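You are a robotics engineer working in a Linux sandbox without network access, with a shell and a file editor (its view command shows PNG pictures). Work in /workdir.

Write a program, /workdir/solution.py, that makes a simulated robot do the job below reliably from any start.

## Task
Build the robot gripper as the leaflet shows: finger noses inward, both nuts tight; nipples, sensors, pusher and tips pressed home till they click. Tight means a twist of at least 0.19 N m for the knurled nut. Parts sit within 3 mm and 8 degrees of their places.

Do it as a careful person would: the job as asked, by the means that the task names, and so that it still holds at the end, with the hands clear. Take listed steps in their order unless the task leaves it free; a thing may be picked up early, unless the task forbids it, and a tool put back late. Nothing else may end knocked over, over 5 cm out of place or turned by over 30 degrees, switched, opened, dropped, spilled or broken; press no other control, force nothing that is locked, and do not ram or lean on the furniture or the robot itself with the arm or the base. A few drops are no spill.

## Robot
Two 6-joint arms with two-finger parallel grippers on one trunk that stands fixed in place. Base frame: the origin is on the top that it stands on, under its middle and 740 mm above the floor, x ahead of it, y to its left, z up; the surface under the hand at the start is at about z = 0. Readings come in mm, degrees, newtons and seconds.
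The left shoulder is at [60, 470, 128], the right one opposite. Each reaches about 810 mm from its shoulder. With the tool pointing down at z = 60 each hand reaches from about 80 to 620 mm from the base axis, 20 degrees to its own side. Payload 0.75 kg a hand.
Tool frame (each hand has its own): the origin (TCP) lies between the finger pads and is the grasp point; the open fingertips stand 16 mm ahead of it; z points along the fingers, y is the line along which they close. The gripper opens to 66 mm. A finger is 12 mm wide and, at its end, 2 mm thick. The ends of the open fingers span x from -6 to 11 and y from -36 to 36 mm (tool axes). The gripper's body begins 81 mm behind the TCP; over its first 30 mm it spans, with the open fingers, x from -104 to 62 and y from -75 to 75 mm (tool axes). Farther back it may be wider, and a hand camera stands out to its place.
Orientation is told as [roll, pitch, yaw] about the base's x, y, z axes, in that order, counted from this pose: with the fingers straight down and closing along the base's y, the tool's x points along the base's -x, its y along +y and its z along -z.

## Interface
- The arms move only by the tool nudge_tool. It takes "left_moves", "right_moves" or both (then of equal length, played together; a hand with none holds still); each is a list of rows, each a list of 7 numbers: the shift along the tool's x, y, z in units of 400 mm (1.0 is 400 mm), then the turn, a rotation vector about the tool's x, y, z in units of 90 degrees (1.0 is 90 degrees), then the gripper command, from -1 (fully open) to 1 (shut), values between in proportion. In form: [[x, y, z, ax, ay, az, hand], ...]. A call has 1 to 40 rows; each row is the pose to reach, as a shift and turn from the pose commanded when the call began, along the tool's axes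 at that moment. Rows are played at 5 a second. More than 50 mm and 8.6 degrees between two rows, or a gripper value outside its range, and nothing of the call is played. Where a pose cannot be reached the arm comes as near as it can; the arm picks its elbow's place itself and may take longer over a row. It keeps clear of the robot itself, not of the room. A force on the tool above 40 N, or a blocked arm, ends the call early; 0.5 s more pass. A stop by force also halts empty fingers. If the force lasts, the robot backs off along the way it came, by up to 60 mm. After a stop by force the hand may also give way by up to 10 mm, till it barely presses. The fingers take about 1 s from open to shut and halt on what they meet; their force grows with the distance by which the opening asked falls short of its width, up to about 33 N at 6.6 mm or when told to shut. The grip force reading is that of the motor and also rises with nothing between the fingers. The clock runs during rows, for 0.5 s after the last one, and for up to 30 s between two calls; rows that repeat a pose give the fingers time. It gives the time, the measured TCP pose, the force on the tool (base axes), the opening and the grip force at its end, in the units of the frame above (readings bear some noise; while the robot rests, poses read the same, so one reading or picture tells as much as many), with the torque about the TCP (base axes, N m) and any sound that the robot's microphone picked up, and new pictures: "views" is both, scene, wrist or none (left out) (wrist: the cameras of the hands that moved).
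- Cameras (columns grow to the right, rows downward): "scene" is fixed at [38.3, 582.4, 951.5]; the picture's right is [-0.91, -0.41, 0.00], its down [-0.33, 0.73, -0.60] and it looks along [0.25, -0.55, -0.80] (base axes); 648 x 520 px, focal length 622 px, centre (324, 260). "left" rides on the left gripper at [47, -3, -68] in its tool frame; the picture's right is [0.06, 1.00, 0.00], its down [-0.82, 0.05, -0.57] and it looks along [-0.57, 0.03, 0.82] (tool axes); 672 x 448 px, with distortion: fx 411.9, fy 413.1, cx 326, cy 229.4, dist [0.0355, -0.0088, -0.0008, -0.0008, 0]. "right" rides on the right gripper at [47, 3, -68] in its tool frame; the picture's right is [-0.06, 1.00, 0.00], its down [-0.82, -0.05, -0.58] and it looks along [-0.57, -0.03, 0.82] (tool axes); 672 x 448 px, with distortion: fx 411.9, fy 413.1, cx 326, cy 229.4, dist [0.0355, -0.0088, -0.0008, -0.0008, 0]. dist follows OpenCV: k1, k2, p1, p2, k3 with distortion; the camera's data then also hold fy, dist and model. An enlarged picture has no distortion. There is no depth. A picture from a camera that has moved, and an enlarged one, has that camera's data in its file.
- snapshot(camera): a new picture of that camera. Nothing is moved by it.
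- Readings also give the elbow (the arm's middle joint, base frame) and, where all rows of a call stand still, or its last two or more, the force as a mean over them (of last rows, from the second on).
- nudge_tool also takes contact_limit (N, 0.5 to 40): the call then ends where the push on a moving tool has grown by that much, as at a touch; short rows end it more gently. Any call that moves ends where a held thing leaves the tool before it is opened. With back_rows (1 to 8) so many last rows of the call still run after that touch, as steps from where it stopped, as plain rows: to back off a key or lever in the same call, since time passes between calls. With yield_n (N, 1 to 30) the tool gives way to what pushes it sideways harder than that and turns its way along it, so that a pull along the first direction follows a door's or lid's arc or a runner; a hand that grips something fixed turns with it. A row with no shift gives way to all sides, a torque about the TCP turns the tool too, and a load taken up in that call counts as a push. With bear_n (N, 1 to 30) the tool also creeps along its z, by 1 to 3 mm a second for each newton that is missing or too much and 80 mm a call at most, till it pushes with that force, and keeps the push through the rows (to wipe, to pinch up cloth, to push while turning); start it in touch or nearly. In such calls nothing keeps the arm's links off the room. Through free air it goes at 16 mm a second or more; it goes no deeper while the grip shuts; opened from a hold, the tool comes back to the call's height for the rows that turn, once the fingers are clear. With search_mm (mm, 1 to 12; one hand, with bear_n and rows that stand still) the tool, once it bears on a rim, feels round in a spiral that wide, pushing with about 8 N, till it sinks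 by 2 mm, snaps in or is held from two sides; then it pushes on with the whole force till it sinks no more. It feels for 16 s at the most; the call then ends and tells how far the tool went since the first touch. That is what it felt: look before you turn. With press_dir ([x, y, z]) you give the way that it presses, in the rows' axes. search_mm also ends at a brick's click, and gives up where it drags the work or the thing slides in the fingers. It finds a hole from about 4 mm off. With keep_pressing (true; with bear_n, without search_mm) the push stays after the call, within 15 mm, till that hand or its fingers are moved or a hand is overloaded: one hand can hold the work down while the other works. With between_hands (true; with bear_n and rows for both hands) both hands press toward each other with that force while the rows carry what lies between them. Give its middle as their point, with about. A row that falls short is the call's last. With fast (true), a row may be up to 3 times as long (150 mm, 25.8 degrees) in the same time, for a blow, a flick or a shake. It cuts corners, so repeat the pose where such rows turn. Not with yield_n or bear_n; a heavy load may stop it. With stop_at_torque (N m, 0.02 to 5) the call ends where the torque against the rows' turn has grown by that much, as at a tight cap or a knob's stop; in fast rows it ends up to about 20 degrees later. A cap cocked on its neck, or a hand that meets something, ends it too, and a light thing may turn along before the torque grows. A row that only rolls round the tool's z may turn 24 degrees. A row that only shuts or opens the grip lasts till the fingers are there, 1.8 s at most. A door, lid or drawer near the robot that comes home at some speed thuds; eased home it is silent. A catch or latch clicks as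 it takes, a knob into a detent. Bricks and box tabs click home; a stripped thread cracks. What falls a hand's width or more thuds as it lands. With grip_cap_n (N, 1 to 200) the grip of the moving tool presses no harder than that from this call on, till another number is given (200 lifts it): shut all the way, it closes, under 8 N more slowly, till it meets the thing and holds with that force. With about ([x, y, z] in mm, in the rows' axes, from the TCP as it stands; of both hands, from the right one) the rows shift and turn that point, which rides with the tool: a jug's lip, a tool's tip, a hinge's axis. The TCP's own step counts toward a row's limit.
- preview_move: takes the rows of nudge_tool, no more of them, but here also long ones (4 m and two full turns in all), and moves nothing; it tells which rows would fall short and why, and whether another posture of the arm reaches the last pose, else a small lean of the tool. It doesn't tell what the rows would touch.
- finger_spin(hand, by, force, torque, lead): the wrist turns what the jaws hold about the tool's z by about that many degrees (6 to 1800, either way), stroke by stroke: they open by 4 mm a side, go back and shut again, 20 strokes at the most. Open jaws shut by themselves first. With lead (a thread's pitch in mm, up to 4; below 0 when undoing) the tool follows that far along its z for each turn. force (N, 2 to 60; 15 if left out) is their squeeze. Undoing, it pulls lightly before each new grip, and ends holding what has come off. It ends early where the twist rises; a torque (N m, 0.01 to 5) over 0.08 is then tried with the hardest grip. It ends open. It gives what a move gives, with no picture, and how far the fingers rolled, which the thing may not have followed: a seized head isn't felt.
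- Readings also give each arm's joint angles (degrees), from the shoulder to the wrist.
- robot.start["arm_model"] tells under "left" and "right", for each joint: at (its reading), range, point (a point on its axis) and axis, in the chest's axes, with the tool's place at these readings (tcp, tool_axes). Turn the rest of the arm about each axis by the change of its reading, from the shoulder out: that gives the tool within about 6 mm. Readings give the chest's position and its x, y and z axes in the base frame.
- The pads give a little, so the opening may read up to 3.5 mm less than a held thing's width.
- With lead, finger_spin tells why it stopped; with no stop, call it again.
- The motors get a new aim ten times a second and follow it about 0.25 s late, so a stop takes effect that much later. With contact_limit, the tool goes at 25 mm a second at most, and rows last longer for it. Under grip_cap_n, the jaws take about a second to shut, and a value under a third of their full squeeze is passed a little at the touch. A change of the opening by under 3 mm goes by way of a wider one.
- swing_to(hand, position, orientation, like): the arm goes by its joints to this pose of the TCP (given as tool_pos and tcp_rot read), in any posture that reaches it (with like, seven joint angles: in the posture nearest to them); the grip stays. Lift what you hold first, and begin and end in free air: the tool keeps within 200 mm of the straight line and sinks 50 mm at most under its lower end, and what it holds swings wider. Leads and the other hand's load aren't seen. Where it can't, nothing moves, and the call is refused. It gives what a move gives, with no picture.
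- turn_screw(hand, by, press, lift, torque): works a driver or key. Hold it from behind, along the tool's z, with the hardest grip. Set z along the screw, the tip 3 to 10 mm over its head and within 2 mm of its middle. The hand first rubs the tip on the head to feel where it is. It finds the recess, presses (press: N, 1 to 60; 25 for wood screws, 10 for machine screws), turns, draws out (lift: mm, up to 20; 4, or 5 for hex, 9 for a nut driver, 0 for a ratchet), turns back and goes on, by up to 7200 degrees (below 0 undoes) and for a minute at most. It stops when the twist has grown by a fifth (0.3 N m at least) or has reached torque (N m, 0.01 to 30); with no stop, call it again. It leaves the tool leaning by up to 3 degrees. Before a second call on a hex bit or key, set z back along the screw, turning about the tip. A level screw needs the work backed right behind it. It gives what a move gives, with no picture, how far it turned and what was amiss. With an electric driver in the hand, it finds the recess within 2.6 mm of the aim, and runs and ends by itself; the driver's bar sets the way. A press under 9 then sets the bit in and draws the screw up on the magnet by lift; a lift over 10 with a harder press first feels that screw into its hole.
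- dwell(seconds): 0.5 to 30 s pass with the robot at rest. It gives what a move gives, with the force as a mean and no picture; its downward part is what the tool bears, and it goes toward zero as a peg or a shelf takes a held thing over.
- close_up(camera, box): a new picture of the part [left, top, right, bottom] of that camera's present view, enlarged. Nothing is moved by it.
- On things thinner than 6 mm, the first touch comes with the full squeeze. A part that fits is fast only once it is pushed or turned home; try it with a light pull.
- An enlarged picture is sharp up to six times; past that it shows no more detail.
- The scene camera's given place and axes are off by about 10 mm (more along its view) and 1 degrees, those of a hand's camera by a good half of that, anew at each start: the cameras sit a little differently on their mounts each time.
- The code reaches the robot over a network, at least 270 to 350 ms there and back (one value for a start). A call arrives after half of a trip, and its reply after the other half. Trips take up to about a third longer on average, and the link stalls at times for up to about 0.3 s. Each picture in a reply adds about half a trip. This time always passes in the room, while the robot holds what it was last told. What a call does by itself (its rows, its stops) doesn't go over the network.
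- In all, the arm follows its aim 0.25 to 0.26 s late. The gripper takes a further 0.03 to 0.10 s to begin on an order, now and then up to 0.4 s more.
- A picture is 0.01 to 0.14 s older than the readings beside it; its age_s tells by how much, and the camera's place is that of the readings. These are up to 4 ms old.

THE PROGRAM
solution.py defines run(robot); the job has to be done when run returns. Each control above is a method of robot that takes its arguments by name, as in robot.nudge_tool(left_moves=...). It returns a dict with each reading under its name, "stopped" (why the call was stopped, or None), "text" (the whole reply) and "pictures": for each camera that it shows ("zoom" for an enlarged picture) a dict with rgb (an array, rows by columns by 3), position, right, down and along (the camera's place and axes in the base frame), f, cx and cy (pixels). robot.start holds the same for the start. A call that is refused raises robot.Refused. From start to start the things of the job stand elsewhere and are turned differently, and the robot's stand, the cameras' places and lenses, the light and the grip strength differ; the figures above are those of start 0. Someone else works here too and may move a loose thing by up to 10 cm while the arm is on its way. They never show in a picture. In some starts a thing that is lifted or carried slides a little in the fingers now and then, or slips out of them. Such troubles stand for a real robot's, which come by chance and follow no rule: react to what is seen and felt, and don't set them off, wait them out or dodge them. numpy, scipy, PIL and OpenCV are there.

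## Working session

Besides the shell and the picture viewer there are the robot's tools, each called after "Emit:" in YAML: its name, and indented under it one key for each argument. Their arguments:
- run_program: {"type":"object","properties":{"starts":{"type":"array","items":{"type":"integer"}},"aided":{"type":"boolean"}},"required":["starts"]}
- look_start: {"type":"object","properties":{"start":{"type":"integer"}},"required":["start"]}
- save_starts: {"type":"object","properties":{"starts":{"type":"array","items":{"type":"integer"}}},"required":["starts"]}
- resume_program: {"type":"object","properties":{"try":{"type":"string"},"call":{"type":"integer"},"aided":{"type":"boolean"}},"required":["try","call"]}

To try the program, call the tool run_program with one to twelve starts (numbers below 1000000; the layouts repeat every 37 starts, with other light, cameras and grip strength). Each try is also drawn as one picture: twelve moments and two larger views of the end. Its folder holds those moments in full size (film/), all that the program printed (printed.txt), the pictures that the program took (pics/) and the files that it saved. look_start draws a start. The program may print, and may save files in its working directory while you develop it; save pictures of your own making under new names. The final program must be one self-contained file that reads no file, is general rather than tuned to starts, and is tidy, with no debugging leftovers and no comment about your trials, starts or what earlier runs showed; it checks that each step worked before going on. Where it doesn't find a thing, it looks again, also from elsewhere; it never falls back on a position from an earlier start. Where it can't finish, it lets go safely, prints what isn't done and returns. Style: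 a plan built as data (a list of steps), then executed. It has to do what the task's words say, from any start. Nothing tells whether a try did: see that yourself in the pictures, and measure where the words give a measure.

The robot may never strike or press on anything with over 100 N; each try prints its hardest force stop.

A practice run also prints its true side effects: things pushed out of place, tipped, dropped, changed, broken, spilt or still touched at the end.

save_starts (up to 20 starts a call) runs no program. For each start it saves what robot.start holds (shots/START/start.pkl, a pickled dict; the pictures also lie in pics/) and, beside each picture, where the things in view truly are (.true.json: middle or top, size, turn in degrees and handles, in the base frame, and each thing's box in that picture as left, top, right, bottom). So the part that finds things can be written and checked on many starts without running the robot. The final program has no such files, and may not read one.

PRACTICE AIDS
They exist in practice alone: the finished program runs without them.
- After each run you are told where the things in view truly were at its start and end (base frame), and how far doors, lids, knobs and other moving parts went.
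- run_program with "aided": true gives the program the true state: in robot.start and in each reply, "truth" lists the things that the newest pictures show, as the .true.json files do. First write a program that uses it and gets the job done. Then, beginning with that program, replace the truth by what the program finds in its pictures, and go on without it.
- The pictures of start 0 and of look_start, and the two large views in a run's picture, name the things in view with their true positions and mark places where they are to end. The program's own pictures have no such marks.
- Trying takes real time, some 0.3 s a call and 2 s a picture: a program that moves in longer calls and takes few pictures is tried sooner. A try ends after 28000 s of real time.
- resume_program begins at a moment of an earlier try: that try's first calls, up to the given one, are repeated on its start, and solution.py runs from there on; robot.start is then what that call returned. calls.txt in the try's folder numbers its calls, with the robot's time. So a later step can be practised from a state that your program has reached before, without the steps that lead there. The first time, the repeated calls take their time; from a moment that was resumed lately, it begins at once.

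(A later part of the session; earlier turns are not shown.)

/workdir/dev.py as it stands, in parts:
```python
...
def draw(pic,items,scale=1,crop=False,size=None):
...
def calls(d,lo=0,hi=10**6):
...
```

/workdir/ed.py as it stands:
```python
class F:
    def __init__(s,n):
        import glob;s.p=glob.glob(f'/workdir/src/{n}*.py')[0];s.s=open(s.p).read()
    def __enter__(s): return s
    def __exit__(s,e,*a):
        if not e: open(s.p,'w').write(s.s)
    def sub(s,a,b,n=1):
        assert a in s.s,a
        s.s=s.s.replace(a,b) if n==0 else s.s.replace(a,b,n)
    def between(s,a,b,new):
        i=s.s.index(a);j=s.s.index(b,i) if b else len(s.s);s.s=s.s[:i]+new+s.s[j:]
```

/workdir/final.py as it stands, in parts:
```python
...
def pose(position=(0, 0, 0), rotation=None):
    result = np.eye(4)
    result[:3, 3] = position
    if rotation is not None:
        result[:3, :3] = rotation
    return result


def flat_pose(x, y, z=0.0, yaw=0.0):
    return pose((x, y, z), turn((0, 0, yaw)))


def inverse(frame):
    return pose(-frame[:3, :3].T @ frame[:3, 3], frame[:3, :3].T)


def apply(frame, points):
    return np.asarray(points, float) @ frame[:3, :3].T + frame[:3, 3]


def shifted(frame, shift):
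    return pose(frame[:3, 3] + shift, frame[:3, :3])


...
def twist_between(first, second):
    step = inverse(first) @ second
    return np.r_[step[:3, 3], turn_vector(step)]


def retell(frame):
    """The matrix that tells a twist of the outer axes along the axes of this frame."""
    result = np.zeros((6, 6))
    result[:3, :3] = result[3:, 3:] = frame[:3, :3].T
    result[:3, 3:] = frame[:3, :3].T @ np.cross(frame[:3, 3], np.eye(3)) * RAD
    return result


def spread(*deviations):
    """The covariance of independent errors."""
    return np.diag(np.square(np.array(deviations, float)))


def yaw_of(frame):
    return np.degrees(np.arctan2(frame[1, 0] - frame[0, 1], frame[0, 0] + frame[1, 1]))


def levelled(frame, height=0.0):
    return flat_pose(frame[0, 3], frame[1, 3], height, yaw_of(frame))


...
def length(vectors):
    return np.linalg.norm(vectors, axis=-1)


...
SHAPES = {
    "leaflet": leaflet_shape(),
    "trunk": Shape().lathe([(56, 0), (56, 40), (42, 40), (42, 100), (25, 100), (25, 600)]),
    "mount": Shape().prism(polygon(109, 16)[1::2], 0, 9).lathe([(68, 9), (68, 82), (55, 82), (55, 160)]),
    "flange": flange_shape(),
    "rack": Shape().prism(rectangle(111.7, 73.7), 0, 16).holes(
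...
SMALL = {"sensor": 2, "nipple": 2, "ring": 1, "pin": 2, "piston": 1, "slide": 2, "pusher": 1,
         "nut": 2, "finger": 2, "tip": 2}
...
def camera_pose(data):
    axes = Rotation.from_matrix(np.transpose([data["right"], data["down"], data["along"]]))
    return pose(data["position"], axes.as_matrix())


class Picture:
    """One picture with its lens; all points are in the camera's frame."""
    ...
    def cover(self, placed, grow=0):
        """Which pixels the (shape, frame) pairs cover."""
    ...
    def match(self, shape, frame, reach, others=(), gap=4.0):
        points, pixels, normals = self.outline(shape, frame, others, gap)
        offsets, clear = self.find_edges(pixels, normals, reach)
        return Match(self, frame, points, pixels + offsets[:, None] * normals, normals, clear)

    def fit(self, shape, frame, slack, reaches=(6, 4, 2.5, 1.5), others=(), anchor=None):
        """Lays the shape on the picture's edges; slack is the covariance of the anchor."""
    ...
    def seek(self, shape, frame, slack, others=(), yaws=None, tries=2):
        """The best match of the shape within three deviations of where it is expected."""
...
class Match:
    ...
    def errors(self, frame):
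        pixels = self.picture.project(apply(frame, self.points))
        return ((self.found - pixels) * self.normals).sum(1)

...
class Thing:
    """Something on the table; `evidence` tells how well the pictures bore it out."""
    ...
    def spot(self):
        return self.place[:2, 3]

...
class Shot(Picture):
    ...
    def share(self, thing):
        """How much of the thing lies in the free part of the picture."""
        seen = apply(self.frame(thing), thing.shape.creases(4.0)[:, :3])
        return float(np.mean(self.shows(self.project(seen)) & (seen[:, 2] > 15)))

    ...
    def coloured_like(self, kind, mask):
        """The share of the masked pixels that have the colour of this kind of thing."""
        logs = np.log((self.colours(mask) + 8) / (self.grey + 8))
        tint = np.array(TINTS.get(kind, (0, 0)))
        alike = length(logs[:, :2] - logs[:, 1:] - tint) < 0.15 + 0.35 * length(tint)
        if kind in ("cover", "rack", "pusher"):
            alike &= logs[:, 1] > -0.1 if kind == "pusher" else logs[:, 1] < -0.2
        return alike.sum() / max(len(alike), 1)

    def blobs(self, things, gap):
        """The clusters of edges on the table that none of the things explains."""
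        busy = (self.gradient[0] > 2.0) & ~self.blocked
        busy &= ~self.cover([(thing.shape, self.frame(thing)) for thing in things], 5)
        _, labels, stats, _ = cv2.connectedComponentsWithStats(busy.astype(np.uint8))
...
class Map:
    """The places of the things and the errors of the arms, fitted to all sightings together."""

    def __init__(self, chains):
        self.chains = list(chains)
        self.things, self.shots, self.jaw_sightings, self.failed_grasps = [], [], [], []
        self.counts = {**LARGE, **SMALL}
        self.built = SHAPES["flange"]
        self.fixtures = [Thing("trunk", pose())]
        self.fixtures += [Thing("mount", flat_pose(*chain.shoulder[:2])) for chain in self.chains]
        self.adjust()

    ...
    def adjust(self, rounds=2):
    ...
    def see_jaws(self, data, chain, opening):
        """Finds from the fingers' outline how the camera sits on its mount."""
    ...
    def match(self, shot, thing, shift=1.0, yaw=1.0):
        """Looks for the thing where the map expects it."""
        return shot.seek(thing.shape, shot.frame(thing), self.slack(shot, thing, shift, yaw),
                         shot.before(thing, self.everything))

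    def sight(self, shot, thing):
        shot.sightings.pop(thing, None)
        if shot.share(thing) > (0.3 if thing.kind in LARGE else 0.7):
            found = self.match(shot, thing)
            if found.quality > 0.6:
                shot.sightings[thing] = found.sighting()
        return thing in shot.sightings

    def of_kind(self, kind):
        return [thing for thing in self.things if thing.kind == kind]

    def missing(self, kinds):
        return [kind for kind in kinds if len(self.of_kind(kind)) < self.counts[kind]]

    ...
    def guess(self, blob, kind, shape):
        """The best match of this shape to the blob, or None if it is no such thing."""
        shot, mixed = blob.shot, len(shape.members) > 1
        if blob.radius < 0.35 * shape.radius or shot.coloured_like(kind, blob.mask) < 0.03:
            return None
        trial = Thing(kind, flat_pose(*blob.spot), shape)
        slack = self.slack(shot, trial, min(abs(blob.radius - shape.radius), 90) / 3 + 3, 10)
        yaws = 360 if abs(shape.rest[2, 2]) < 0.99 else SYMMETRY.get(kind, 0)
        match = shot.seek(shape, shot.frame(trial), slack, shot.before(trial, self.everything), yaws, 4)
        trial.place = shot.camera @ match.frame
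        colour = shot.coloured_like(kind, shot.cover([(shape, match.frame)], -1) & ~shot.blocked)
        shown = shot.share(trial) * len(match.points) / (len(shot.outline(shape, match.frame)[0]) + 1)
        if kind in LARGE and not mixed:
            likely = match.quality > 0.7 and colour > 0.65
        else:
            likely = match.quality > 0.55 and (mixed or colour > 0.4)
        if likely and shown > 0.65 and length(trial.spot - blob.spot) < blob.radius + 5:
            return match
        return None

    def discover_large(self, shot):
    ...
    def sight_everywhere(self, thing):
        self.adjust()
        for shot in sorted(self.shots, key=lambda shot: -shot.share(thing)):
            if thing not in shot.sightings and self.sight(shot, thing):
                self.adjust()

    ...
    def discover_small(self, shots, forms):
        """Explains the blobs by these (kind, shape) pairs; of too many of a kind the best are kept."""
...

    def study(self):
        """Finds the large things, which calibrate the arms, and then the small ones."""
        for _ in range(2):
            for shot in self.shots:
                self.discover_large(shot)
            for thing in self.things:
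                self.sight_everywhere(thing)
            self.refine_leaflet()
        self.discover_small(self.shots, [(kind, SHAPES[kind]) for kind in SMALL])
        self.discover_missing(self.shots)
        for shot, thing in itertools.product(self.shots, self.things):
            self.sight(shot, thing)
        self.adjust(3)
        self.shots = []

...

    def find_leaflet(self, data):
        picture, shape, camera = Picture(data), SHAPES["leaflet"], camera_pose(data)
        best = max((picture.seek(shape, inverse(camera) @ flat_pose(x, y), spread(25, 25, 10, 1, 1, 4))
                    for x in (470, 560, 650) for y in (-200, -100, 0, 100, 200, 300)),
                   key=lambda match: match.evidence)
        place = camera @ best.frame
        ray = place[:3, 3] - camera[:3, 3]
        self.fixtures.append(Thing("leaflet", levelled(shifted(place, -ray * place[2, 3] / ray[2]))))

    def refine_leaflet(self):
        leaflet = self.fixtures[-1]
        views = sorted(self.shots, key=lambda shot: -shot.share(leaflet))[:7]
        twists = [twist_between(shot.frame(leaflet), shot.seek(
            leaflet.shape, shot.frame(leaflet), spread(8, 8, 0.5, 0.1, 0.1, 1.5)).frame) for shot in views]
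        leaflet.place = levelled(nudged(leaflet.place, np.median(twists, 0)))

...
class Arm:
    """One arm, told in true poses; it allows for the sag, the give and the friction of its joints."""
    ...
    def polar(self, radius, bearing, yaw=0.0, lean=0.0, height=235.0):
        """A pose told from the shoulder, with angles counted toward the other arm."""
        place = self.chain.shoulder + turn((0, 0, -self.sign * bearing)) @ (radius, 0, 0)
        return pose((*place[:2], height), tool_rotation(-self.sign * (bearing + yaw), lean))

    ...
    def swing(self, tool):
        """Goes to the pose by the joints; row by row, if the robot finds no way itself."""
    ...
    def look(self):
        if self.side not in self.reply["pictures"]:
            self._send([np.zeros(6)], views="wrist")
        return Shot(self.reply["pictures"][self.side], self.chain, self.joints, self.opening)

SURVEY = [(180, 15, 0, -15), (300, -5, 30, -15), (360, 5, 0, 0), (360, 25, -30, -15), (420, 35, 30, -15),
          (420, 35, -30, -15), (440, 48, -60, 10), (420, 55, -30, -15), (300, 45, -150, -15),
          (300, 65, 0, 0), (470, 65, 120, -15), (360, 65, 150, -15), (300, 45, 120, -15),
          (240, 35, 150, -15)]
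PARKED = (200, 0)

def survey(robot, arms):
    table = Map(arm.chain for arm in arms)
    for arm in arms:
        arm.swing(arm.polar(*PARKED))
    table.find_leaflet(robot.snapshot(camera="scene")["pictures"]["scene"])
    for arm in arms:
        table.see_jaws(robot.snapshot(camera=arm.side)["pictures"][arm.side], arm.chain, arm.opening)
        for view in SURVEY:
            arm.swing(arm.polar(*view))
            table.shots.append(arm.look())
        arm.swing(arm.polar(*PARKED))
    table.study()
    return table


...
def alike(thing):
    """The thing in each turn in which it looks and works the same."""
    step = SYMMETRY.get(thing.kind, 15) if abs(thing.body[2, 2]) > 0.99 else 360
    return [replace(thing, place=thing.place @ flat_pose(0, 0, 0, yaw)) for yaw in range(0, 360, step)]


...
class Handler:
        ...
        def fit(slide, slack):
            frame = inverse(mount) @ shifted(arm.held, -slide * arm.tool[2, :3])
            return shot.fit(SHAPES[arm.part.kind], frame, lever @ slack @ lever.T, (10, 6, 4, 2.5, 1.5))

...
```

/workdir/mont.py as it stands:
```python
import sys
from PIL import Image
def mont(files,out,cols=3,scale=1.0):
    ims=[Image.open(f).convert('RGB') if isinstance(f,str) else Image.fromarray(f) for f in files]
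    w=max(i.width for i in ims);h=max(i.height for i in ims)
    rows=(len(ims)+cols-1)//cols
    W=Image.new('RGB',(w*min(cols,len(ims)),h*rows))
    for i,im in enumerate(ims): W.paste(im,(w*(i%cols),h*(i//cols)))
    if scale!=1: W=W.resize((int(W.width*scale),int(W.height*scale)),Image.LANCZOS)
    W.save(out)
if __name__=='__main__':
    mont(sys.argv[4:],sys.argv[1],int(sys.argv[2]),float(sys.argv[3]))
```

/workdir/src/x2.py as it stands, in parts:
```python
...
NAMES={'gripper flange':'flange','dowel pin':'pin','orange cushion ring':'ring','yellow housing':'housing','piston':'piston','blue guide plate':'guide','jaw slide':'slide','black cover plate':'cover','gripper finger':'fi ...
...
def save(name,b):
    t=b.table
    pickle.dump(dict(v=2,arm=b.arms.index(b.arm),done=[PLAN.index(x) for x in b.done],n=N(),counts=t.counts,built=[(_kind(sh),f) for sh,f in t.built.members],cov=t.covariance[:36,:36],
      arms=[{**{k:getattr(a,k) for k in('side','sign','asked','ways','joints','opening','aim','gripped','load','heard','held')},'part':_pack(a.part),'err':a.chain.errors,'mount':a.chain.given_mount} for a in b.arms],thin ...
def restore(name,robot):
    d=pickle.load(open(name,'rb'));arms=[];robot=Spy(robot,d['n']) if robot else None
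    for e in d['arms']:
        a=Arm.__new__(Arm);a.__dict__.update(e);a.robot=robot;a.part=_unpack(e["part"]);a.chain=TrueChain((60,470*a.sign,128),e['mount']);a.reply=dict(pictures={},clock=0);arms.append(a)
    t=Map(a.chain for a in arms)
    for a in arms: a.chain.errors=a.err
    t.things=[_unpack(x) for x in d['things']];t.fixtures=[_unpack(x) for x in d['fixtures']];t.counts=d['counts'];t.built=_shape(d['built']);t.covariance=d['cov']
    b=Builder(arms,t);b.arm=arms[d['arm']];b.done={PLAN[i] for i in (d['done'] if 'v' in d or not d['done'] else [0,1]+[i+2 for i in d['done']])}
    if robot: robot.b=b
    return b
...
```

```bash
cd /workdir && cat > q.py <<'E'
from ed import F
with F('e_') as f:
    f.sub('''    def __init__(self, chains):
        self.chains = list(chains)
''','''    def __init__(self, chains, fixtures):
        self.chains, self.fixtures = chains, fixtures
''')
    f.sub('''        self.fixtures = [Thing("trunk", pose())]
        self.fixtures += [Thing("mount", flat_pose(*chain.shoulder[:2])) for chain in self.chains]
''','')
    f.sub('''        return alike.sum() / max(len(alike), 1)
''','''        return alike.sum() / max(len(alike), 1)

    def colour_fit(self, thing, frame):
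        """That share among the pixels that the thing covers at this frame."""
        return self.coloured_like(thing.kind, self.cover([(thing.shape, frame)], -1) & ~self.blocked)
''')
    f.sub('''shot.coloured_like(kind, shot.cover([(shape, match.frame)], -1) & ~shot.blocked)''','shot.colour_fit(trial, match.frame)')
    f.sub('''            if found.quality > 0.6:
''','''            if found.quality > 0.6 and (thing.kind in SMALL or shot.colour_fit(thing, found.frame) > 0.6):
''')
    f.between('''    def study(self):''','''        self.discover_small(self.shots, [(kind''','''    def calibrate(self):
        """Finds the large things, and by them the errors of the arms."""
        for shot in self.shots:
            self.discover_large(shot)
        for thing in self.things:
            self.sight_everywhere(thing)

    def take_in(self, other):
        """Adds the map that one arm has made; the things that were known before tie the arms together."""
        self.shots += other.shots
        self.jaw_sightings += other.jaw_sightings
        for thing in other.things:
            twin = next(iter(self.of_kind(thing.kind)), thing)
            flip = flat_pose(0, 0, 0, 180 * round(yaw_of(inverse(thing.place) @ twin.place) / 180))
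            apart = twist_between(thing.place @ flip, twin.place)
            for shot in other.shots:
                frame, weights = shot.sightings.pop(thing, (None, None))
                if frame is not None and length(apart[:3]) < 110 and length(apart[3:]) < 15:
                    shot.sightings[twin] = frame @ flip, retell(flip) @ weights @ retell(flip).T
            if twin is thing:
                self.things.append(thing)
        self.adjust(4)

    def study(self):
        """Completes the map: first the large things, then the small ones."""
        for thing in self.things:
            self.sight_everywhere(thing)
        for _ in range(2):
            self.refine_leaflet()
            self.calibrate()
''')
    f.between('''    def find_leaflet(self, data):''','''    def refine_leaflet''','')
with F('g_') as f:
    f.between('def survey(',None,'''def find_leaflet(data):
    """The leaflet as the scene camera shows it."""
    picture, shape, camera = Picture(data), SHAPES["leaflet"], camera_pose(data)
    best = max((picture.seek(shape, inverse(camera) @ flat_pose(x, y), spread(25, 25, 10, 1, 1, 4))
                for x in (470, 560, 650) for y in (-200, -100, 0, 100, 200, 300)),
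               key=lambda match: match.evidence)
    place = camera @ best.frame
    ray = place[:3, 3] - camera[:3, 3]
    return Thing("leaflet", levelled(shifted(place, -ray * place[2, 3] / ray[2])))


def survey(robot, arms):
    """Looks the table over with each arm in turn, and makes the map."""
    for arm in arms:
        arm.swing(arm.polar(*PARKED))
    fixtures = [Thing("trunk", pose())] + [Thing("mount", flat_pose(*arm.chain.shoulder[:2])) for arm in arms]
    fixtures.append(find_leaflet(robot.snapshot(camera="scene")["pictures"]["scene"]))
    table = Map([arm.chain for arm in arms], fixtures)
    for arm in arms:
        half = Map([arm.chain], fixtures)
        half.see_jaws(robot.snapshot(camera=arm.side)["pictures"][arm.side], arm.chain, arm.opening)
        for view in SURVEY:
            arm.swing(arm.polar(*view))
            half.shots.append(arm.look())
        arm.swing(arm.polar(*PARKED))
        half.calibrate()
        table.take_in(half)
    table.study()
    return table
''')
with F('x2') as f:
    f.sub("t=Map(a.chain for a in arms)","t=Map([a.chain for a in arms],[])")
E
python3 q.py
cat > resurvey.py <<'E'
from dev import *
import dev,time
dev.log2=lambda *a:0
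class Rep(Replay):
    def __init__(s,d):
        s.c=calls(d,0,63);s.i=0;s.Refused=KeyError;s.start={'pictures':{}}
        for side in('left','right'):
            r=next(c[3] for c in s.c if side in c[3]['pictures'] and side+'_tool_pos' in c[3])
            s.start.update({k:v for k,v in r.items() if k.startswith(side)});s.start['pictures'][side]=r['pictures'][side]
ti=Map.take_in;notes=[]
def take(s,o): notes.append(''.join(t.kind[0] for t in o.things));ti(s,o)
Map.take_in=take
for d in sys.argv[1:]:
    r=Rep(d);arms=[Arm(r,'left'),Arm(r,'right')];t0=time.process_time();notes.clear();t=survey(r,arms)
    T={(NAMES[x['name']],*x['centre']) for c in r.c for x in c[3].get('truth') or [] if x['name'] in NAMES}
    D=[(k,min((apply(x.place,x.shape.middle)[:2]-p[:2] for x in t.of_kind(k)),key=length,default=np.array([99,99]))) for k,*p in T]
    m=np.median([e for k,e in D],0) if D else 0;w=max(D,key=lambda x:length(x[1]-m),default=('',np.zeros(2)))
    print(d,notes,t.missing(t.counts),'off',np.round(m),'worst',w[0],round(length(w[1]-m),1),'J1',[round(a.chain.errors[0],1) for a in arms],'leaf',t.fixtures[-1].spot.round(),round(time.process_time()-t0),flush=True)
E
L=($(ls runs/05[30]_*/calls.pkl runs/04[56]_*/calls.pkl runs/037_*/calls.pkl | sort -r | cut -d/ -f2)); echo ${#L[@]}
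A=(); B=(); for i in "${!L[@]}"; do if ((i%2)); then A+=(${L[$i]}); else B+=(${L[$i]}); fi; done
(python3 resurvey.py "${A[@]}" > /tmp/a.txt 2>&1 &) ; (python3 resurvey.py "${B[@]}" > /tmp/b.txt 2>&1 &) ; sleep 420; cat /tmp/a.txt /tmp/b.txt
```

```text
45
053_start49 ['cgfrh', 'rf'] [] off [-0. -0.] worst housing 2.9 J1 [-1.5, -1.1] leaf [555. 109.] 57
053_start44 ['gchf', 'rfg'] [] off [1. 1.] worst housing 4.3 J1 [1.7, 1.1] leaf [513. -31.] 65
053_start39 ['hgcfr', 'rf'] [] off [ 2. -2.] worst cover 6.0 J1 [-1.1, 0.4] leaf [554. 114.] 56
053_start25 ['gfh', 'rf'] [] off [-4. -3.] worst piston 7.0 J1 [-1.0, -0.2] leaf [513. -47.] 53
053_start23 ['gcfh', 'frc'] [] off [-9.  1.] worst slide 1.3 J1 [0.6, -0.5] leaf [490. -95.] 60
050_start50 ['chfgr', 'rf'] [] off [2. 4.] worst pusher 2.2 J1 [-0.0, -1.5] leaf [504.  89.] 67
050_start26 ['gcfrh', 'rf'] [] off [-5.  1.] worst slide 1.7 J1 [-1.1, 1.2] leaf [548. 175.] 57
053_start51 ['gcfrh', 'cr'] [] off [-0. -3.] worst cover 3.3 J1 [0.7, -0.9] leaf [569. 104.] 65
053_start46 ['cghfr', 'fr'] [] off [-3.  1.] worst cover 2.4 J1 [-0.1, 1.0] leaf [507. 118.] 72
053_start41 ['gcfhr', 'rf'] [] off [2. 2.] worst guide 3.6 J1 [0.6, 0.1] leaf [507.  56.] 51
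053_start37 ['cfrgh', 'rfg'] [] off [-3. -1.] worst housing 3.1 J1 [-0.8, -0.3] leaf [520. -33.] 51
053_start24 ['gcfrh', 'fr'] [] off [-5. -0.] worst cover 1.6 J1 [-0.6, 0.1] leaf [559.  41.] 53
050_start54 ['cgfhr', 'rf'] [] off [-4. -1.] worst guide 1.4 J1 [0.8, -0.7] leaf [545.  -6.] 55
```

```bash
cd /workdir && cat > q.py <<'E'
import sys
ds=sys.argv[1:];sys.argv=sys.argv[:1]
from resurvey import *
ims=[]
for d in ds:
    c=[c for c in calls(d,0,4) if 'scene' in c[3]['pictures']][0][3]['pictures']['scene']
    l=find_leaflet(c);p=Picture(c);cam=camera_pose(c)
    best = max((p.seek(l.shape, inverse(cam) @ flat_pose(x, y), spread(25, 25, 10, 1, 1, 4)) for x in (470, 560, 650) for y in (-200, -100, 0, 100, 200, 300)),key=lambda m:m.evidence)
    print(d,l.spot,yaw_of(l.place),best.quality,len(best.points))
    ims.append(draw(p,[(l.shape,best.frame)]))
Image.fromarray(np.vstack([np.hstack(ims[:2]),np.hstack(ims[2:])])).save('/tmp/a.png')
E
python3 q.py 053_start46 053_start51 053_start44 053_start25
```

```text
053_start46 [510.41 107.1 ] -4.6993659030362815 0.885201884443061 164
053_start51 [556.74  80.1 ] -2.814407384235529 0.8774330680808484 182
053_start44 [469.78 -27.09] -1.092969380984133 0.870175434900796 182
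053_start25 [460.03 -49.42] -2.8802334927592836 0.7403055924412605 128
```

View /tmp/a.png

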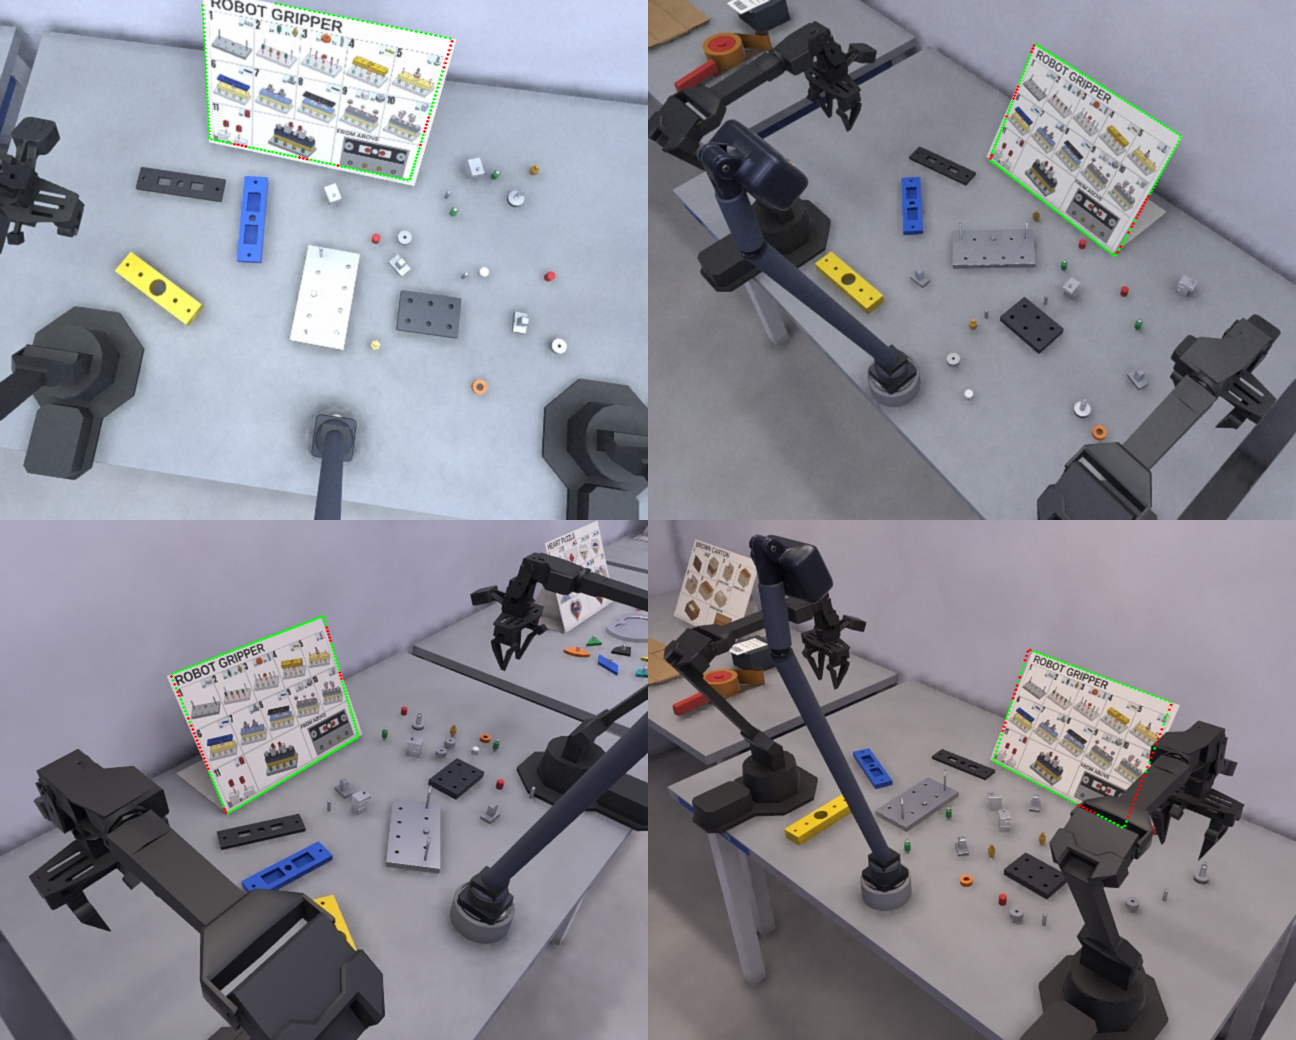

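```bash
cd /workdir && sleep 560; cat /tmp/a.txt /tmp/b.txt | wc -l
```

```text
34
```

```bash
cd /workdir && while pgrep -f resurvey.py >/dev/null && ((SECONDS<560)); do sleep 5; done; cat /tmp/a.txt /tmp/b.txt | grep -v "^053" | cut -c1-130
```

```text
050_start50 ['chfgr', 'rf'] [] off [2. 4.] worst pusher 2.2 J1 [-0.0, -1.5] leaf [504.  89.] 67
050_start26 ['gcfrh', 'rf'] [] off [-5.  1.] worst slide 1.7 J1 [-1.1, 1.2] leaf [548. 175.] 57
050_start24 ['gcfrh', 'fr'] [] off [-5. -0.] worst cover 1.6 J1 [-0.6, 0.2] leaf [558.  41.] 52
050_start22 ['chgfr', 'fr'] [] off [-1. -1.] worst cover 0.9 J1 [0.6, -0.1] leaf [520.  68.] 65
050_start20 ['gcfrh', 'rf'] [] off [-3. -0.] worst finger 1.8 J1 [0.7, -1.5] leaf [559.  98.] 59
046_start6 ['gcfrh', 'rf'] [] off [3. 3.] worst housing 3.8 J1 [-1.1, 0.4] leaf [506. 142.] 49
046_start17 ['cgfhr', 'rf'] [] off [-4. -1.] worst piston 1.3 J1 [0.9, -0.8] leaf [544.   1.] 48
046_start15 ['hgcfr', 'rf'] [] off [-2. -4.] worst housing 3.9 J1 [0.3, 0.2] leaf [504. -21.] 45
046_start11 ['gcfhr', 'rf'] [] off [-4.  1.] worst guide 2.2 J1 [-0.1, 0.3] leaf [558. 211.] 48
045_start8 ['gcfrh', 'r'] [] off [ 3. -4.] worst cover 4.1 J1 [-0.0, 0.8] leaf [559. 109.] 51
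045_start5 ['cgfrh', 'rf'] [] off [9. 2.] worst housing 1.8 J1 [-1.0, -0.1] leaf [521.  38.] 46
045_start13 ['chfgr', 'r'] [] off [2. 4.] worst slide 2.2 J1 [0.0, -1.5] leaf [503.  80.] 60
045_start11 ['gcfhr', 'rf'] [] off [-4.  1.] worst guide 2.1 J1 [-0.1, 0.3] leaf [558. 210.] 50
050_start54 ['cgfhr', 'rf'] [] off [-4. -1.] worst guide 1.4 J1 [0.8, -0.7] leaf [545.  -6.] 55
050_start45 ['gcfrh', 'rf'] [] off [ 3. -3.] worst cover 3.6 J1 [-0.0, 0.8] leaf [558. 108.] 75
050_start25 ['gfh', 'rf'] [] off [-3. -3.] worst piston 7.1 J1 [-1.0, -0.2] leaf [514. -47.] 57
050_start23 ['gchf', 'fr'] [] off [-9.  0.] worst slide 1.3 J1 [0.6, -0.6] leaf [ 490. -102.] 66
050_start21 ['gcfrh', 'rfh'] [] off [ 2. -4.] worst guide 6.1 J1 [-1.3, -0.5] leaf [528. 235.] 60
046_start7 ['cgfh', 'rf'] [] off [1. 1.] worst housing 3.6 J1 [1.7, 1.0] leaf [514. -69.] 65
046_start18 ['hgcfr', 'frc'] [] off [4. 2.] worst housing 4.1 J1 [0.5, 0.5] leaf [563. -10.] 49
046_start16 ['gchfr', 'rhf'] [] off [-1. -2.] worst cover 2.2 J1 [0.3, -0.4] leaf [556.  98.] 51
046_start14 ['gcfrh', 'rf'] [] off [-1. -2.] worst piston 2.7 J1 [0.7, -0.8] leaf [569. 154.] 51
046_start1 ['gcfrh', 'r'] [] off [-1.  4.] worst guide 4.8 J1 [0.1, 0.0] leaf [550. 174.] 54
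045_start7 ['cgfh', 'rf'] [] off [1. 1.] worst housing 3.8 J1 [1.6, 1.0] leaf [514. -69.] 62
```

```bash
cd /workdir && cat > q.py <<'E'
import sys
ds=sys.argv[1:];sys.argv=sys.argv[:1]
from resurvey import *
import dev
Map.discover_small=lambda *a:0
def take(s,o):
    for t in o.things:
        if o.chains[0] is s.chains[1] and t.kind=='cover':
            print(t.kind,t.spot,yaw_of(t.place),[i for i,sh in enumerate(o.shots) if t in sh.sightings])
            sh=[sh for sh in o.shots if t in sh.sightings][0];Image.fromarray(draw(sh,[(t.shape,sh.sightings[t][0])])).save('/tmp/a.png')
            m=sh.match(t.shape,sh.sightings[t][0],1.5);print(m.quality,m.weakest,len(m.points),[round(sh.share(t),1) for sh in o.shots])
    ti(s,o)
Map.take_in=take
rl=Map.refine_leaflet
def refine(s):
    rl(s);l=s.fixtures[-1];views=sorted(s.shots,key=lambda sh:-sh.share(l))[:7]
    print('leaf',l.spot,round(yaw_of(l.place),1),[round(sh.match(l.shape,sh.frame(l),3).quality,2) for sh in views])
Map.refine_leaflet=refine
for d in ds:
    r=Rep(d);arms=[Arm(r,'left'),Arm(r,'right')];t=survey(r,arms);t.shots=[];print(d)
E
sed -i 's/^for d in ds:/st0=Map.study\ndef study(s):\n    sh=s.shots;st0(s);s.shots=sh;s.refine_leaflet();s.refine_leaflet()\nMap.study=study\nfor d in ds:/' q.py; python3 q.py 053_start51 053_start25 053_start44; cat /tmp/a.txt /tmp/b.txt | grep  "^037\|045_start1[029]" | cut -c1-130
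```

```text
cover [ 445.94 -515.74] 3.6880674438418626 [1]
0.7173034560874393 0.2968682407953395 243 [0.1, 0.7, 0.6, 0.1, 0.0, 0.0, 0.0, 0.0, 0.1, 0.0, 0.0, 0.0, 0.0, 0.0]
leaf [567.45 101.67] -2.2 [0.73, 0.34, 0.43, 0.31, 0.47, 0.35, 0.86]
leaf [568.78 103.72] -2.4 [0.37, 0.92, 0.57, 0.9, 0.96, 0.93, 0.31]
leaf [569.79 110.94] -2.3 [0.37, 0.76, 0.83, 0.93, 0.96, 0.66, 0.31]
leaf [569.9  112.27] -2.3 [0.4, 0.82, 0.63, 0.94, 0.96, 0.75, 0.33]
053_start51
leaf [494.42 -50.58] -2.9 [0.14, 0.21, 0.26, 0.15, 0.24, 0.28, 0.12]
leaf [513.47 -46.83] -3.1 [0.31, 0.34, 0.58, 0.27, 0.8, 0.89, 0.75]
leaf [516.14 -46.94] -3.1 [0.5, 0.8, 0.35, 0.76, 0.96, 0.78, 0.6]
leaf [517.06 -46.93] -3.1 [0.36, 0.65, 0.54, 0.28, 0.66, 0.93, 0.93]
053_start25
leaf [509.48 -30.82] -0.8 [0.26, 0.11, 0.12, 0.15, 0.45, 0.28, 0.34]
leaf [513.1  -31.17] -0.9 [0.61, 0.43, 0.77, 0.39, 0.2, 0.26, 0.31]
leaf [514.29 -31.24] -0.8 [0.26, 0.15, 0.39, 0.28, 0.95, 0.62, 0.73]
leaf [514.29 -31.51] -0.8 [0.26, 0.14, 0.38, 0.28, 0.95, 0.62, 0.74]
053_start44
037_start9 ['cghf', 'cg'] [] off [-2.  0.] worst housing 2.2 J1 [-0.1, 1.0] leaf [502.  44.] 68
045_start19 ['cgh', 'fr'] [] off [ 2. -2.] worst cover 1.6 J1 [0.1, 0.2] leaf [473. 108.] 66
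045_start12 ['gcfhr', 'rf'] [] off [-0. -1.] worst housing 3.4 J1 [-1.5, -1.1] leaf [554. 114.] 39
045_start10 ['chfrg', 'rhf'] [] off [-3. -2.] worst guide 5.4 J1 [-0.1, -0.8] leaf [486.  25.] 44
```

View /tmp/a.png

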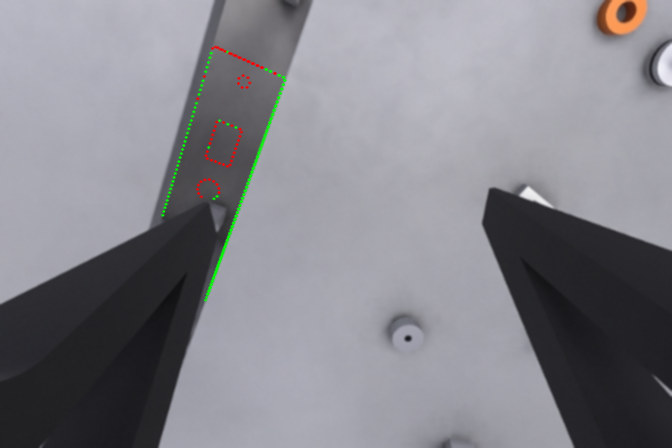

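```bash
cd /workdir && while pgrep -f resurvey.py >/dev/null; do sleep 3; done; cat /tmp/a.txt /tmp/b.txt | grep  "^037" | cut -c1-130; cat > q.py <<'E'
from ed import F
with F('e_') as f:
    f.sub('likely = match.quality > 0.7 and colour > 0.65','likely = match.quality > 0.7 and match.weakest > 0.55 and colour > 0.65')
    f.sub('''        for _ in range(2):
            self.refine_leaflet()
            self.calibrate()
''','''        for doubt in (20, 8, 4):
            self.refine_leaflet(doubt)
        self.calibrate()
''')
    f.sub('def refine_leaflet(self):','def refine_leaflet(self, doubt):')
    f.sub('spread(8, 8, 0.5, 0.1, 0.1, 1.5)','spread(doubt, doubt, 0.5, 0.1, 0.1, 1.5)')
with F('d_') as f:
    f.sub('np.r_[[3.0] * 6,','np.r_[1.5, [3.0] * 5,')
E
python3 q.py
(python3 resurvey.py 053_start51 053_start25 053_start44 037_start9 045_start19 > /tmp/a.txt 2>&1 &  python3 resurvey.py 053_start23 045_start8 046_start1 050_start21 053_start39 > /tmp/b.txt 2>&1; wait); cat /tmp/a.txt /tmp/b.txt
```

```text
037_start9 ['cghf', 'cg'] [] off [-2.  0.] worst housing 2.2 J1 [-0.1, 1.0] leaf [502.  44.] 68
037_start7 ['cgfh', 'rf'] [] off [1. 1.] worst housing 3.6 J1 [1.7, 1.1] leaf [515. -69.] 61
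037_start4 ['gcfhr', 'rf'] [] off [2. 2.] worst cover 3.7 J1 [0.6, -0.0] leaf [508.  48.] 39
037_start2 ['hgcfr', 'rf'] [] off [ 2. -2.] worst cover 5.7 J1 [-1.1, 0.5] leaf [555. 117.] 40
037_start8 ['gcfrh', 'rf'] [] off [ 3. -4.] worst cover 3.9 J1 [0.0, 0.8] leaf [561. 118.] 42
037_start5 ['cgfrh', 'rf'] [] off [9. 2.] worst housing 1.9 J1 [-1.0, -0.1] leaf [520.  38.] 42
037_start3 ['cfgrh', 'rf'] [] off [-1.  2.] worst guide 2.8 J1 [-0.2, 0.7] leaf [556.  42.] 44
037_start0 ['cfrgh', 'frg'] [] off [-3. -1.] worst housing 3.2 J1 [-0.8, -0.3] leaf [519. -43.] 35
053_start51 ['gcfrh', 'rf'] [] off [-0. -3.] worst cover 3.4 J1 [0.7, -0.9] leaf [569. 103.] 48
053_start25 ['gfh', 'rf'] [] off [-4. -3.] worst piston 7.0 J1 [-1.0, -0.2] leaf [518. -47.] 50
053_start44 ['ghf', 'rfg'] [] off [1. 1.] worst housing 4.3 J1 [1.7, 1.1] leaf [515. -71.] 56
037_start9 ['cghf', 'rf'] [] off [-2.  0.] worst housing 2.2 J1 [-0.1, 1.0] leaf [507. 111.] 55
045_start19 ['cfhg', 'fr'] [] off [ 2. -2.] worst cover 1.6 J1 [0.1, 0.2] leaf [472. 106.] 59
053_start23 ['gcfh', 'fr'] [] off [-9.  1.] worst slide 1.2 J1 [0.6, -0.5] leaf [490. -99.] 47
045_start8 ['gcfrh', 'r'] [] off [ 3. -4.] worst cover 4.1 J1 [-0.0, 0.8] leaf [559. 109.] 57
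046_start1 ['gcfrh', 'r'] [] off [-1.  4.] worst guide 4.9 J1 [0.1, 0.0] leaf [548. 172.] 56
050_start21 ['gcfrh', 'rfh'] [] off [ 2. -4.] worst guide 6.0 J1 [-1.3, -0.4] leaf [529. 233.] 49
053_start39 ['hgcfr', 'rf'] [] off [ 2. -2.] worst cover 6.0 J1 [-1.1, 0.5] leaf [554. 116.] 44
```

```bash
cd /workdir && cat > q.py <<'E'
from ed import F
with F('e_') as f:
    f.sub('for doubt in (20, 8, 4):','for doubt in (25, 25, 6):')
    f.between('    def refine_leaflet',None,'''    def refine_leaflet(self, doubt):
        """Moves the leaflet to the place near by that the shots together bear out best."""
        leaflet = self.fixtures[-1]
        views = sorted(self.shots, key=lambda shot: -shot.share(leaflet))[:10]
        wide, close = spread(doubt, doubt, 0.5, 0.1, 0.1, 1.5), spread(1, 1, 0.3, 0.1, 0.1, 0.2)

        def support(place):
            return sum(shot.fit(leaflet.shape, inverse(shot.camera) @ place, close, (5, 2)).evidence for shot in views)

        leaflet.place = max((levelled(shot.camera @ shot.seek(leaflet.shape, shot.frame(leaflet), wide).frame)
                             for shot in views), key=support)
''')
E
python3 q.py
cat > q.py <<'E'
import sys
ds=sys.argv[1:];sys.argv=sys.argv[:1]
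from resurvey import *
Map.discover_small=lambda *a:0
rl=Map.refine_leaflet;tr=[]
def refine(s,d):
    l=s.fixtures[-1]
    if not tr: tr.append(l.spot.round())
    rl(s,d);tr.append(np.r_[l.spot.round(),round(yaw_of(l.place),1)])
Map.refine_leaflet=refine
for d in ds:
    tr.clear();r=Rep(d);arms=[Arm(r,'left'),Arm(r,'right')];t=survey(r,arms);print(d,*tr,flush=True)
E
(python3 q.py 046_start14 053_start51 037_start9 053_start46 046_start7 053_start44 045_start12 053_start49 053_start25 050_start25 > /tmp/a.txt 2>&1 & python3 q.py 037_start0 053_start37 045_start13 050_start50 046_start17 050_start54 037_start4 053_start41 046_start1 050_start21 >/tmp/b.txt 2>&1; wait); cat /tmp/a.txt /tmp/b.txt
```

```text
046_start14 [547. 167.] [570.  121.   -2.4] [569.  112.   -2.5] [569.  112.   -2.5]
053_start51 [557.  80.] [568.  112.   -2.3] [569.  113.   -2.4] [569.  113.   -2.4]
037_start9 [525.  42.] [509.   43.   -3.6] [507.  107.   -4.8] [508.  117.   -4.8]
053_start46 [510. 107.] [507.  118.   -4.7] [507.  118.   -4.6] [509.  118.   -4.7]
046_start7 [561. -73.] [512.  -69.   -0.8] [513.  -68.   -0.7] [513.  -68.   -0.7]
053_start44 [470. -27.] [514.  -62.   -0.8] [515. -71.  -1.] [516. -71.  -1.]
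045_start12 [585. 101.] [553.  114.   -1.2] [553.  114.   -1.1] [553.  112.   -1.3]
053_start49 [589. 103.] [556.  113.   -1.3] [553.  113.   -1.1] [553.  114.   -1.1]
053_start25 [460. -49.] [517.  -46.   -3.1] [518. -46.  -3.] [518. -46.  -3.]
050_start25 [460. -49.] [517.  -47.   -3.1] [517.  -48.   -3.1] [518. -47.  -3.]
037_start0 [525. -59.] [520.  -44.    1.6] [519.  -34.    1.8] [520.  -33.    1.6]
053_start37 [537. -44.] [519.  -34.    1.7] [521.  -32.    1.6] [521.  -32.    1.6]
045_start13 [519.  65.] [503.   89.    1.5] [503.   89.    1.5] [504.   89.    1.5]
050_start50 [487.  87.] [503.   90.    1.6] [502.   90.    1.7] [502.   89.    1.5]
046_start17 [517.  -5.] [544.    2.    3.2] [546.   1.   3.] [546.   1.   3.]
050_start54 [535. -21.] [547.   -6.    3.2] [545.    1.    3.3] [546.    1.    3.1]
037_start4 [502.  48.] [508.   49.    0.7] [508.   49.    0.7] [508.   49.    0.7]
053_start41 [503.  68.] [507.   48.    0.4] [507.   48.    0.5] [512.   48.    0.5]
046_start1 [581. 204.] [548.  174.    0.4] [550.  164.    0.4] [550.  164.    0.4]
050_start21 [504. 256.] [526.  234.   -6.6] [531.  231.   -6.3] [529.  231.   -6.4]
```

```bash
cd /workdir; grep -h "TRUE" runs/053_start25/log.txt | head -24 | sed 's/\[.*flange \[/[/' | tr '\n' ';' | cut -c1-1200; echo; awk '/STEP 14 /,/STEP 16 /' runs/053_start25/log.txt | grep -v "TRUTH odd" | cut -c1-150 | grep -n "stack\|pressed\|level\|down\|rubbed\|open pos\|SEATED\|STEP"
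```

```text
TRUE flange [256.0, 168.0, 37.0] -178.0;TRUE flange [256.0, 168.0, 37.0] -178.0;TRUE sensor [256.0, 168.0, 37.0] -178.0;TRUE sensor [256.0, 168.0, 37.0] -178.0;TRUE nipple [256.0, 169.0, 37.0] -178.0;TRUE nipple [256.0, 169.0, 37.0] -178.0;TRUE ring [256.0, 169.0, 37.0] -178.0;TRUE pin [256.0, 169.0, 37.0] -178.0;TRUE pin [256.0, 169.0, 37.0] -178.0;TRUE housing [256.0, 169.0, 37.0] -178.0;TRUE piston [256.0, 169.0, 37.0] -178.0;TRUE guide [256.0, 169.0, 37.0] -178.0;TRUE slide [256.0, 169.0, 37.0] -178.0;TRUE slide [256.0, 169.0, 37.0] -178.0;TRUE cover [256.0, 169.0, 37.0] -178.0;TRUE finger [244.0, 193.0, 37.0] -179.0;TRUE finger [244.0, 193.0, 37.0] -179.0;TRUE flange [244.0, 193.0, 37.0] -179.0;TRUE flange [244.0, 193.0, 37.0] -179.0;TRUE sensor [244.0, 193.0, 37.0] -179.0;TRUE sensor [244.0, 193.0, 37.0] -179.0;TRUE nipple [244.0, 193.0, 37.0] -179.0;TRUE nipple [244.0, 193.0, 37.0] -179.0;TRUE ring [244.0, 193.0, 37.0] -179.0;

1:=== STEP 14 mount cover try 1 call 447 t 853.1
8:457 stack 0.71 0.65 482 [ 0.43 0.44 0.03 0.14 0.36 -0.42]
10:459 stack 0.89 0.71 59 [-0.25 -0.08 -0.01 0.01 -0.01 0.52]
12:460 stack 0.87 0.83 295 [ 0.12 0.02 0.09 -0.01 0.05 -0.01]
13:461 l level 7 miss [ 1.8 -0. 0.9] [-0.1 -0. 0.1] F [0.6, -2.0, 1.5] open 45.6
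14:462 l level 3 miss [ 0.4 -0.6 1.8] [-0.1 0.4 0.1] F [0.3, -1.7, 1.7] open 45.6
15:463 l level -4 miss [-0.7 1. 2.7] [-0. 0.4 0.1] F [0.8, -1.4, 1.2] open 45.6
16:464 l rubbed miss [ 0.4 2.1 -4.9] [ 0.2 0.3 -0.6] F [1.6, -1.7, -0.3] open 45.6
17:465 l down miss [ 0.8 0.5 11.8] [-0.1 0.5 -0.1] F [1.6, -1.4, 3.9] open 45.6
18:466 l down miss [0.7 0.4 2.6] [-0.4 0.3 0.1] F [0.3, -2.1, 3.6] open 45.6
19:467 l down miss [0.6 0.6 0.8] [-0.4 0.3 0.2] F [0.1, -1.7, 3.2] open 45.6
20:468 l pressed 3 miss [0.6 0.7 0.3] [-0.4 0.3 0.2] F [1.0, -2.2, 3.4] open 45.6
22:SEATED 0 [0.62 0.71 0.57]
23:470 l open pos [258.5 145.2 69. ] F [1.5, -2.1, -0.2] open 62.6
24:471 stack 0.75 0.7 1070 [-0.34 -0.31 -0.88 0.37 0.4 -0.12]
27:=== STEP 15 mount pusher try 1 call 471 t 906.4
37:488 r open pos [169.4 2.4 19.6] F [-1.1, -2.1, 0.3] open 33.7
39:=== STEP 15 mount pusher try 2 call 489 t 941.4
47:503 stack 0.67 0.62 913 [ 0.09 0.43 -0.26 0.35 0.21 -0.1 ]
50:504 stack 0.64 0.61 1177 [ 0.09 -0.04 -0.4 0.45 0.16 0.07]
52:505 l level 7 miss [-0.4 -1. -0.4] [ 0.5 -0.6 -0.4] F [1.6, -0.7, 2.3] open 17.0
53:506 l level 3 miss [ 0.4 0.2 -1.3] [ 0.5 -1. -0.2] F [0.8, -3.0, 2.4] open 17.0
54:507 l level -4 miss [ 0.9 -1.4 3.6] [ 0. -1.1 -0. ] F [0.9, -1.1, 6.1] open 17.0
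55:508 l rubbed miss [ 0.3 1.7 -3.8] [ 0.9 -0.6 -0.3] F [-0.1, -1.2, 0.8] open 17.0
56:509 l down miss [-0. -0.2 1.4] [ 0.4 -0.5 -0. ] F [0.0, -2.5, 3.6] open 17.0
57:510 l pressed 8 miss [0.7 0.5 0.5] [ 0.3 -0.3 -0.1] F [1.3, -5.7, 12.3] open 17.0 snap
59:SEATED 0 [0.68 0.57 0.74]
60:512 l open pos [259.6 144.6 85.1] F [-0.8, 0.1, 2.3] open 34.0
61:513 stack 0.67 0.55 1279 [-0.11 0.12 -0.36 0.51 0.04 -0. ]
64:=== STEP 16 mount nut try 1 call 513 t 991.8
```

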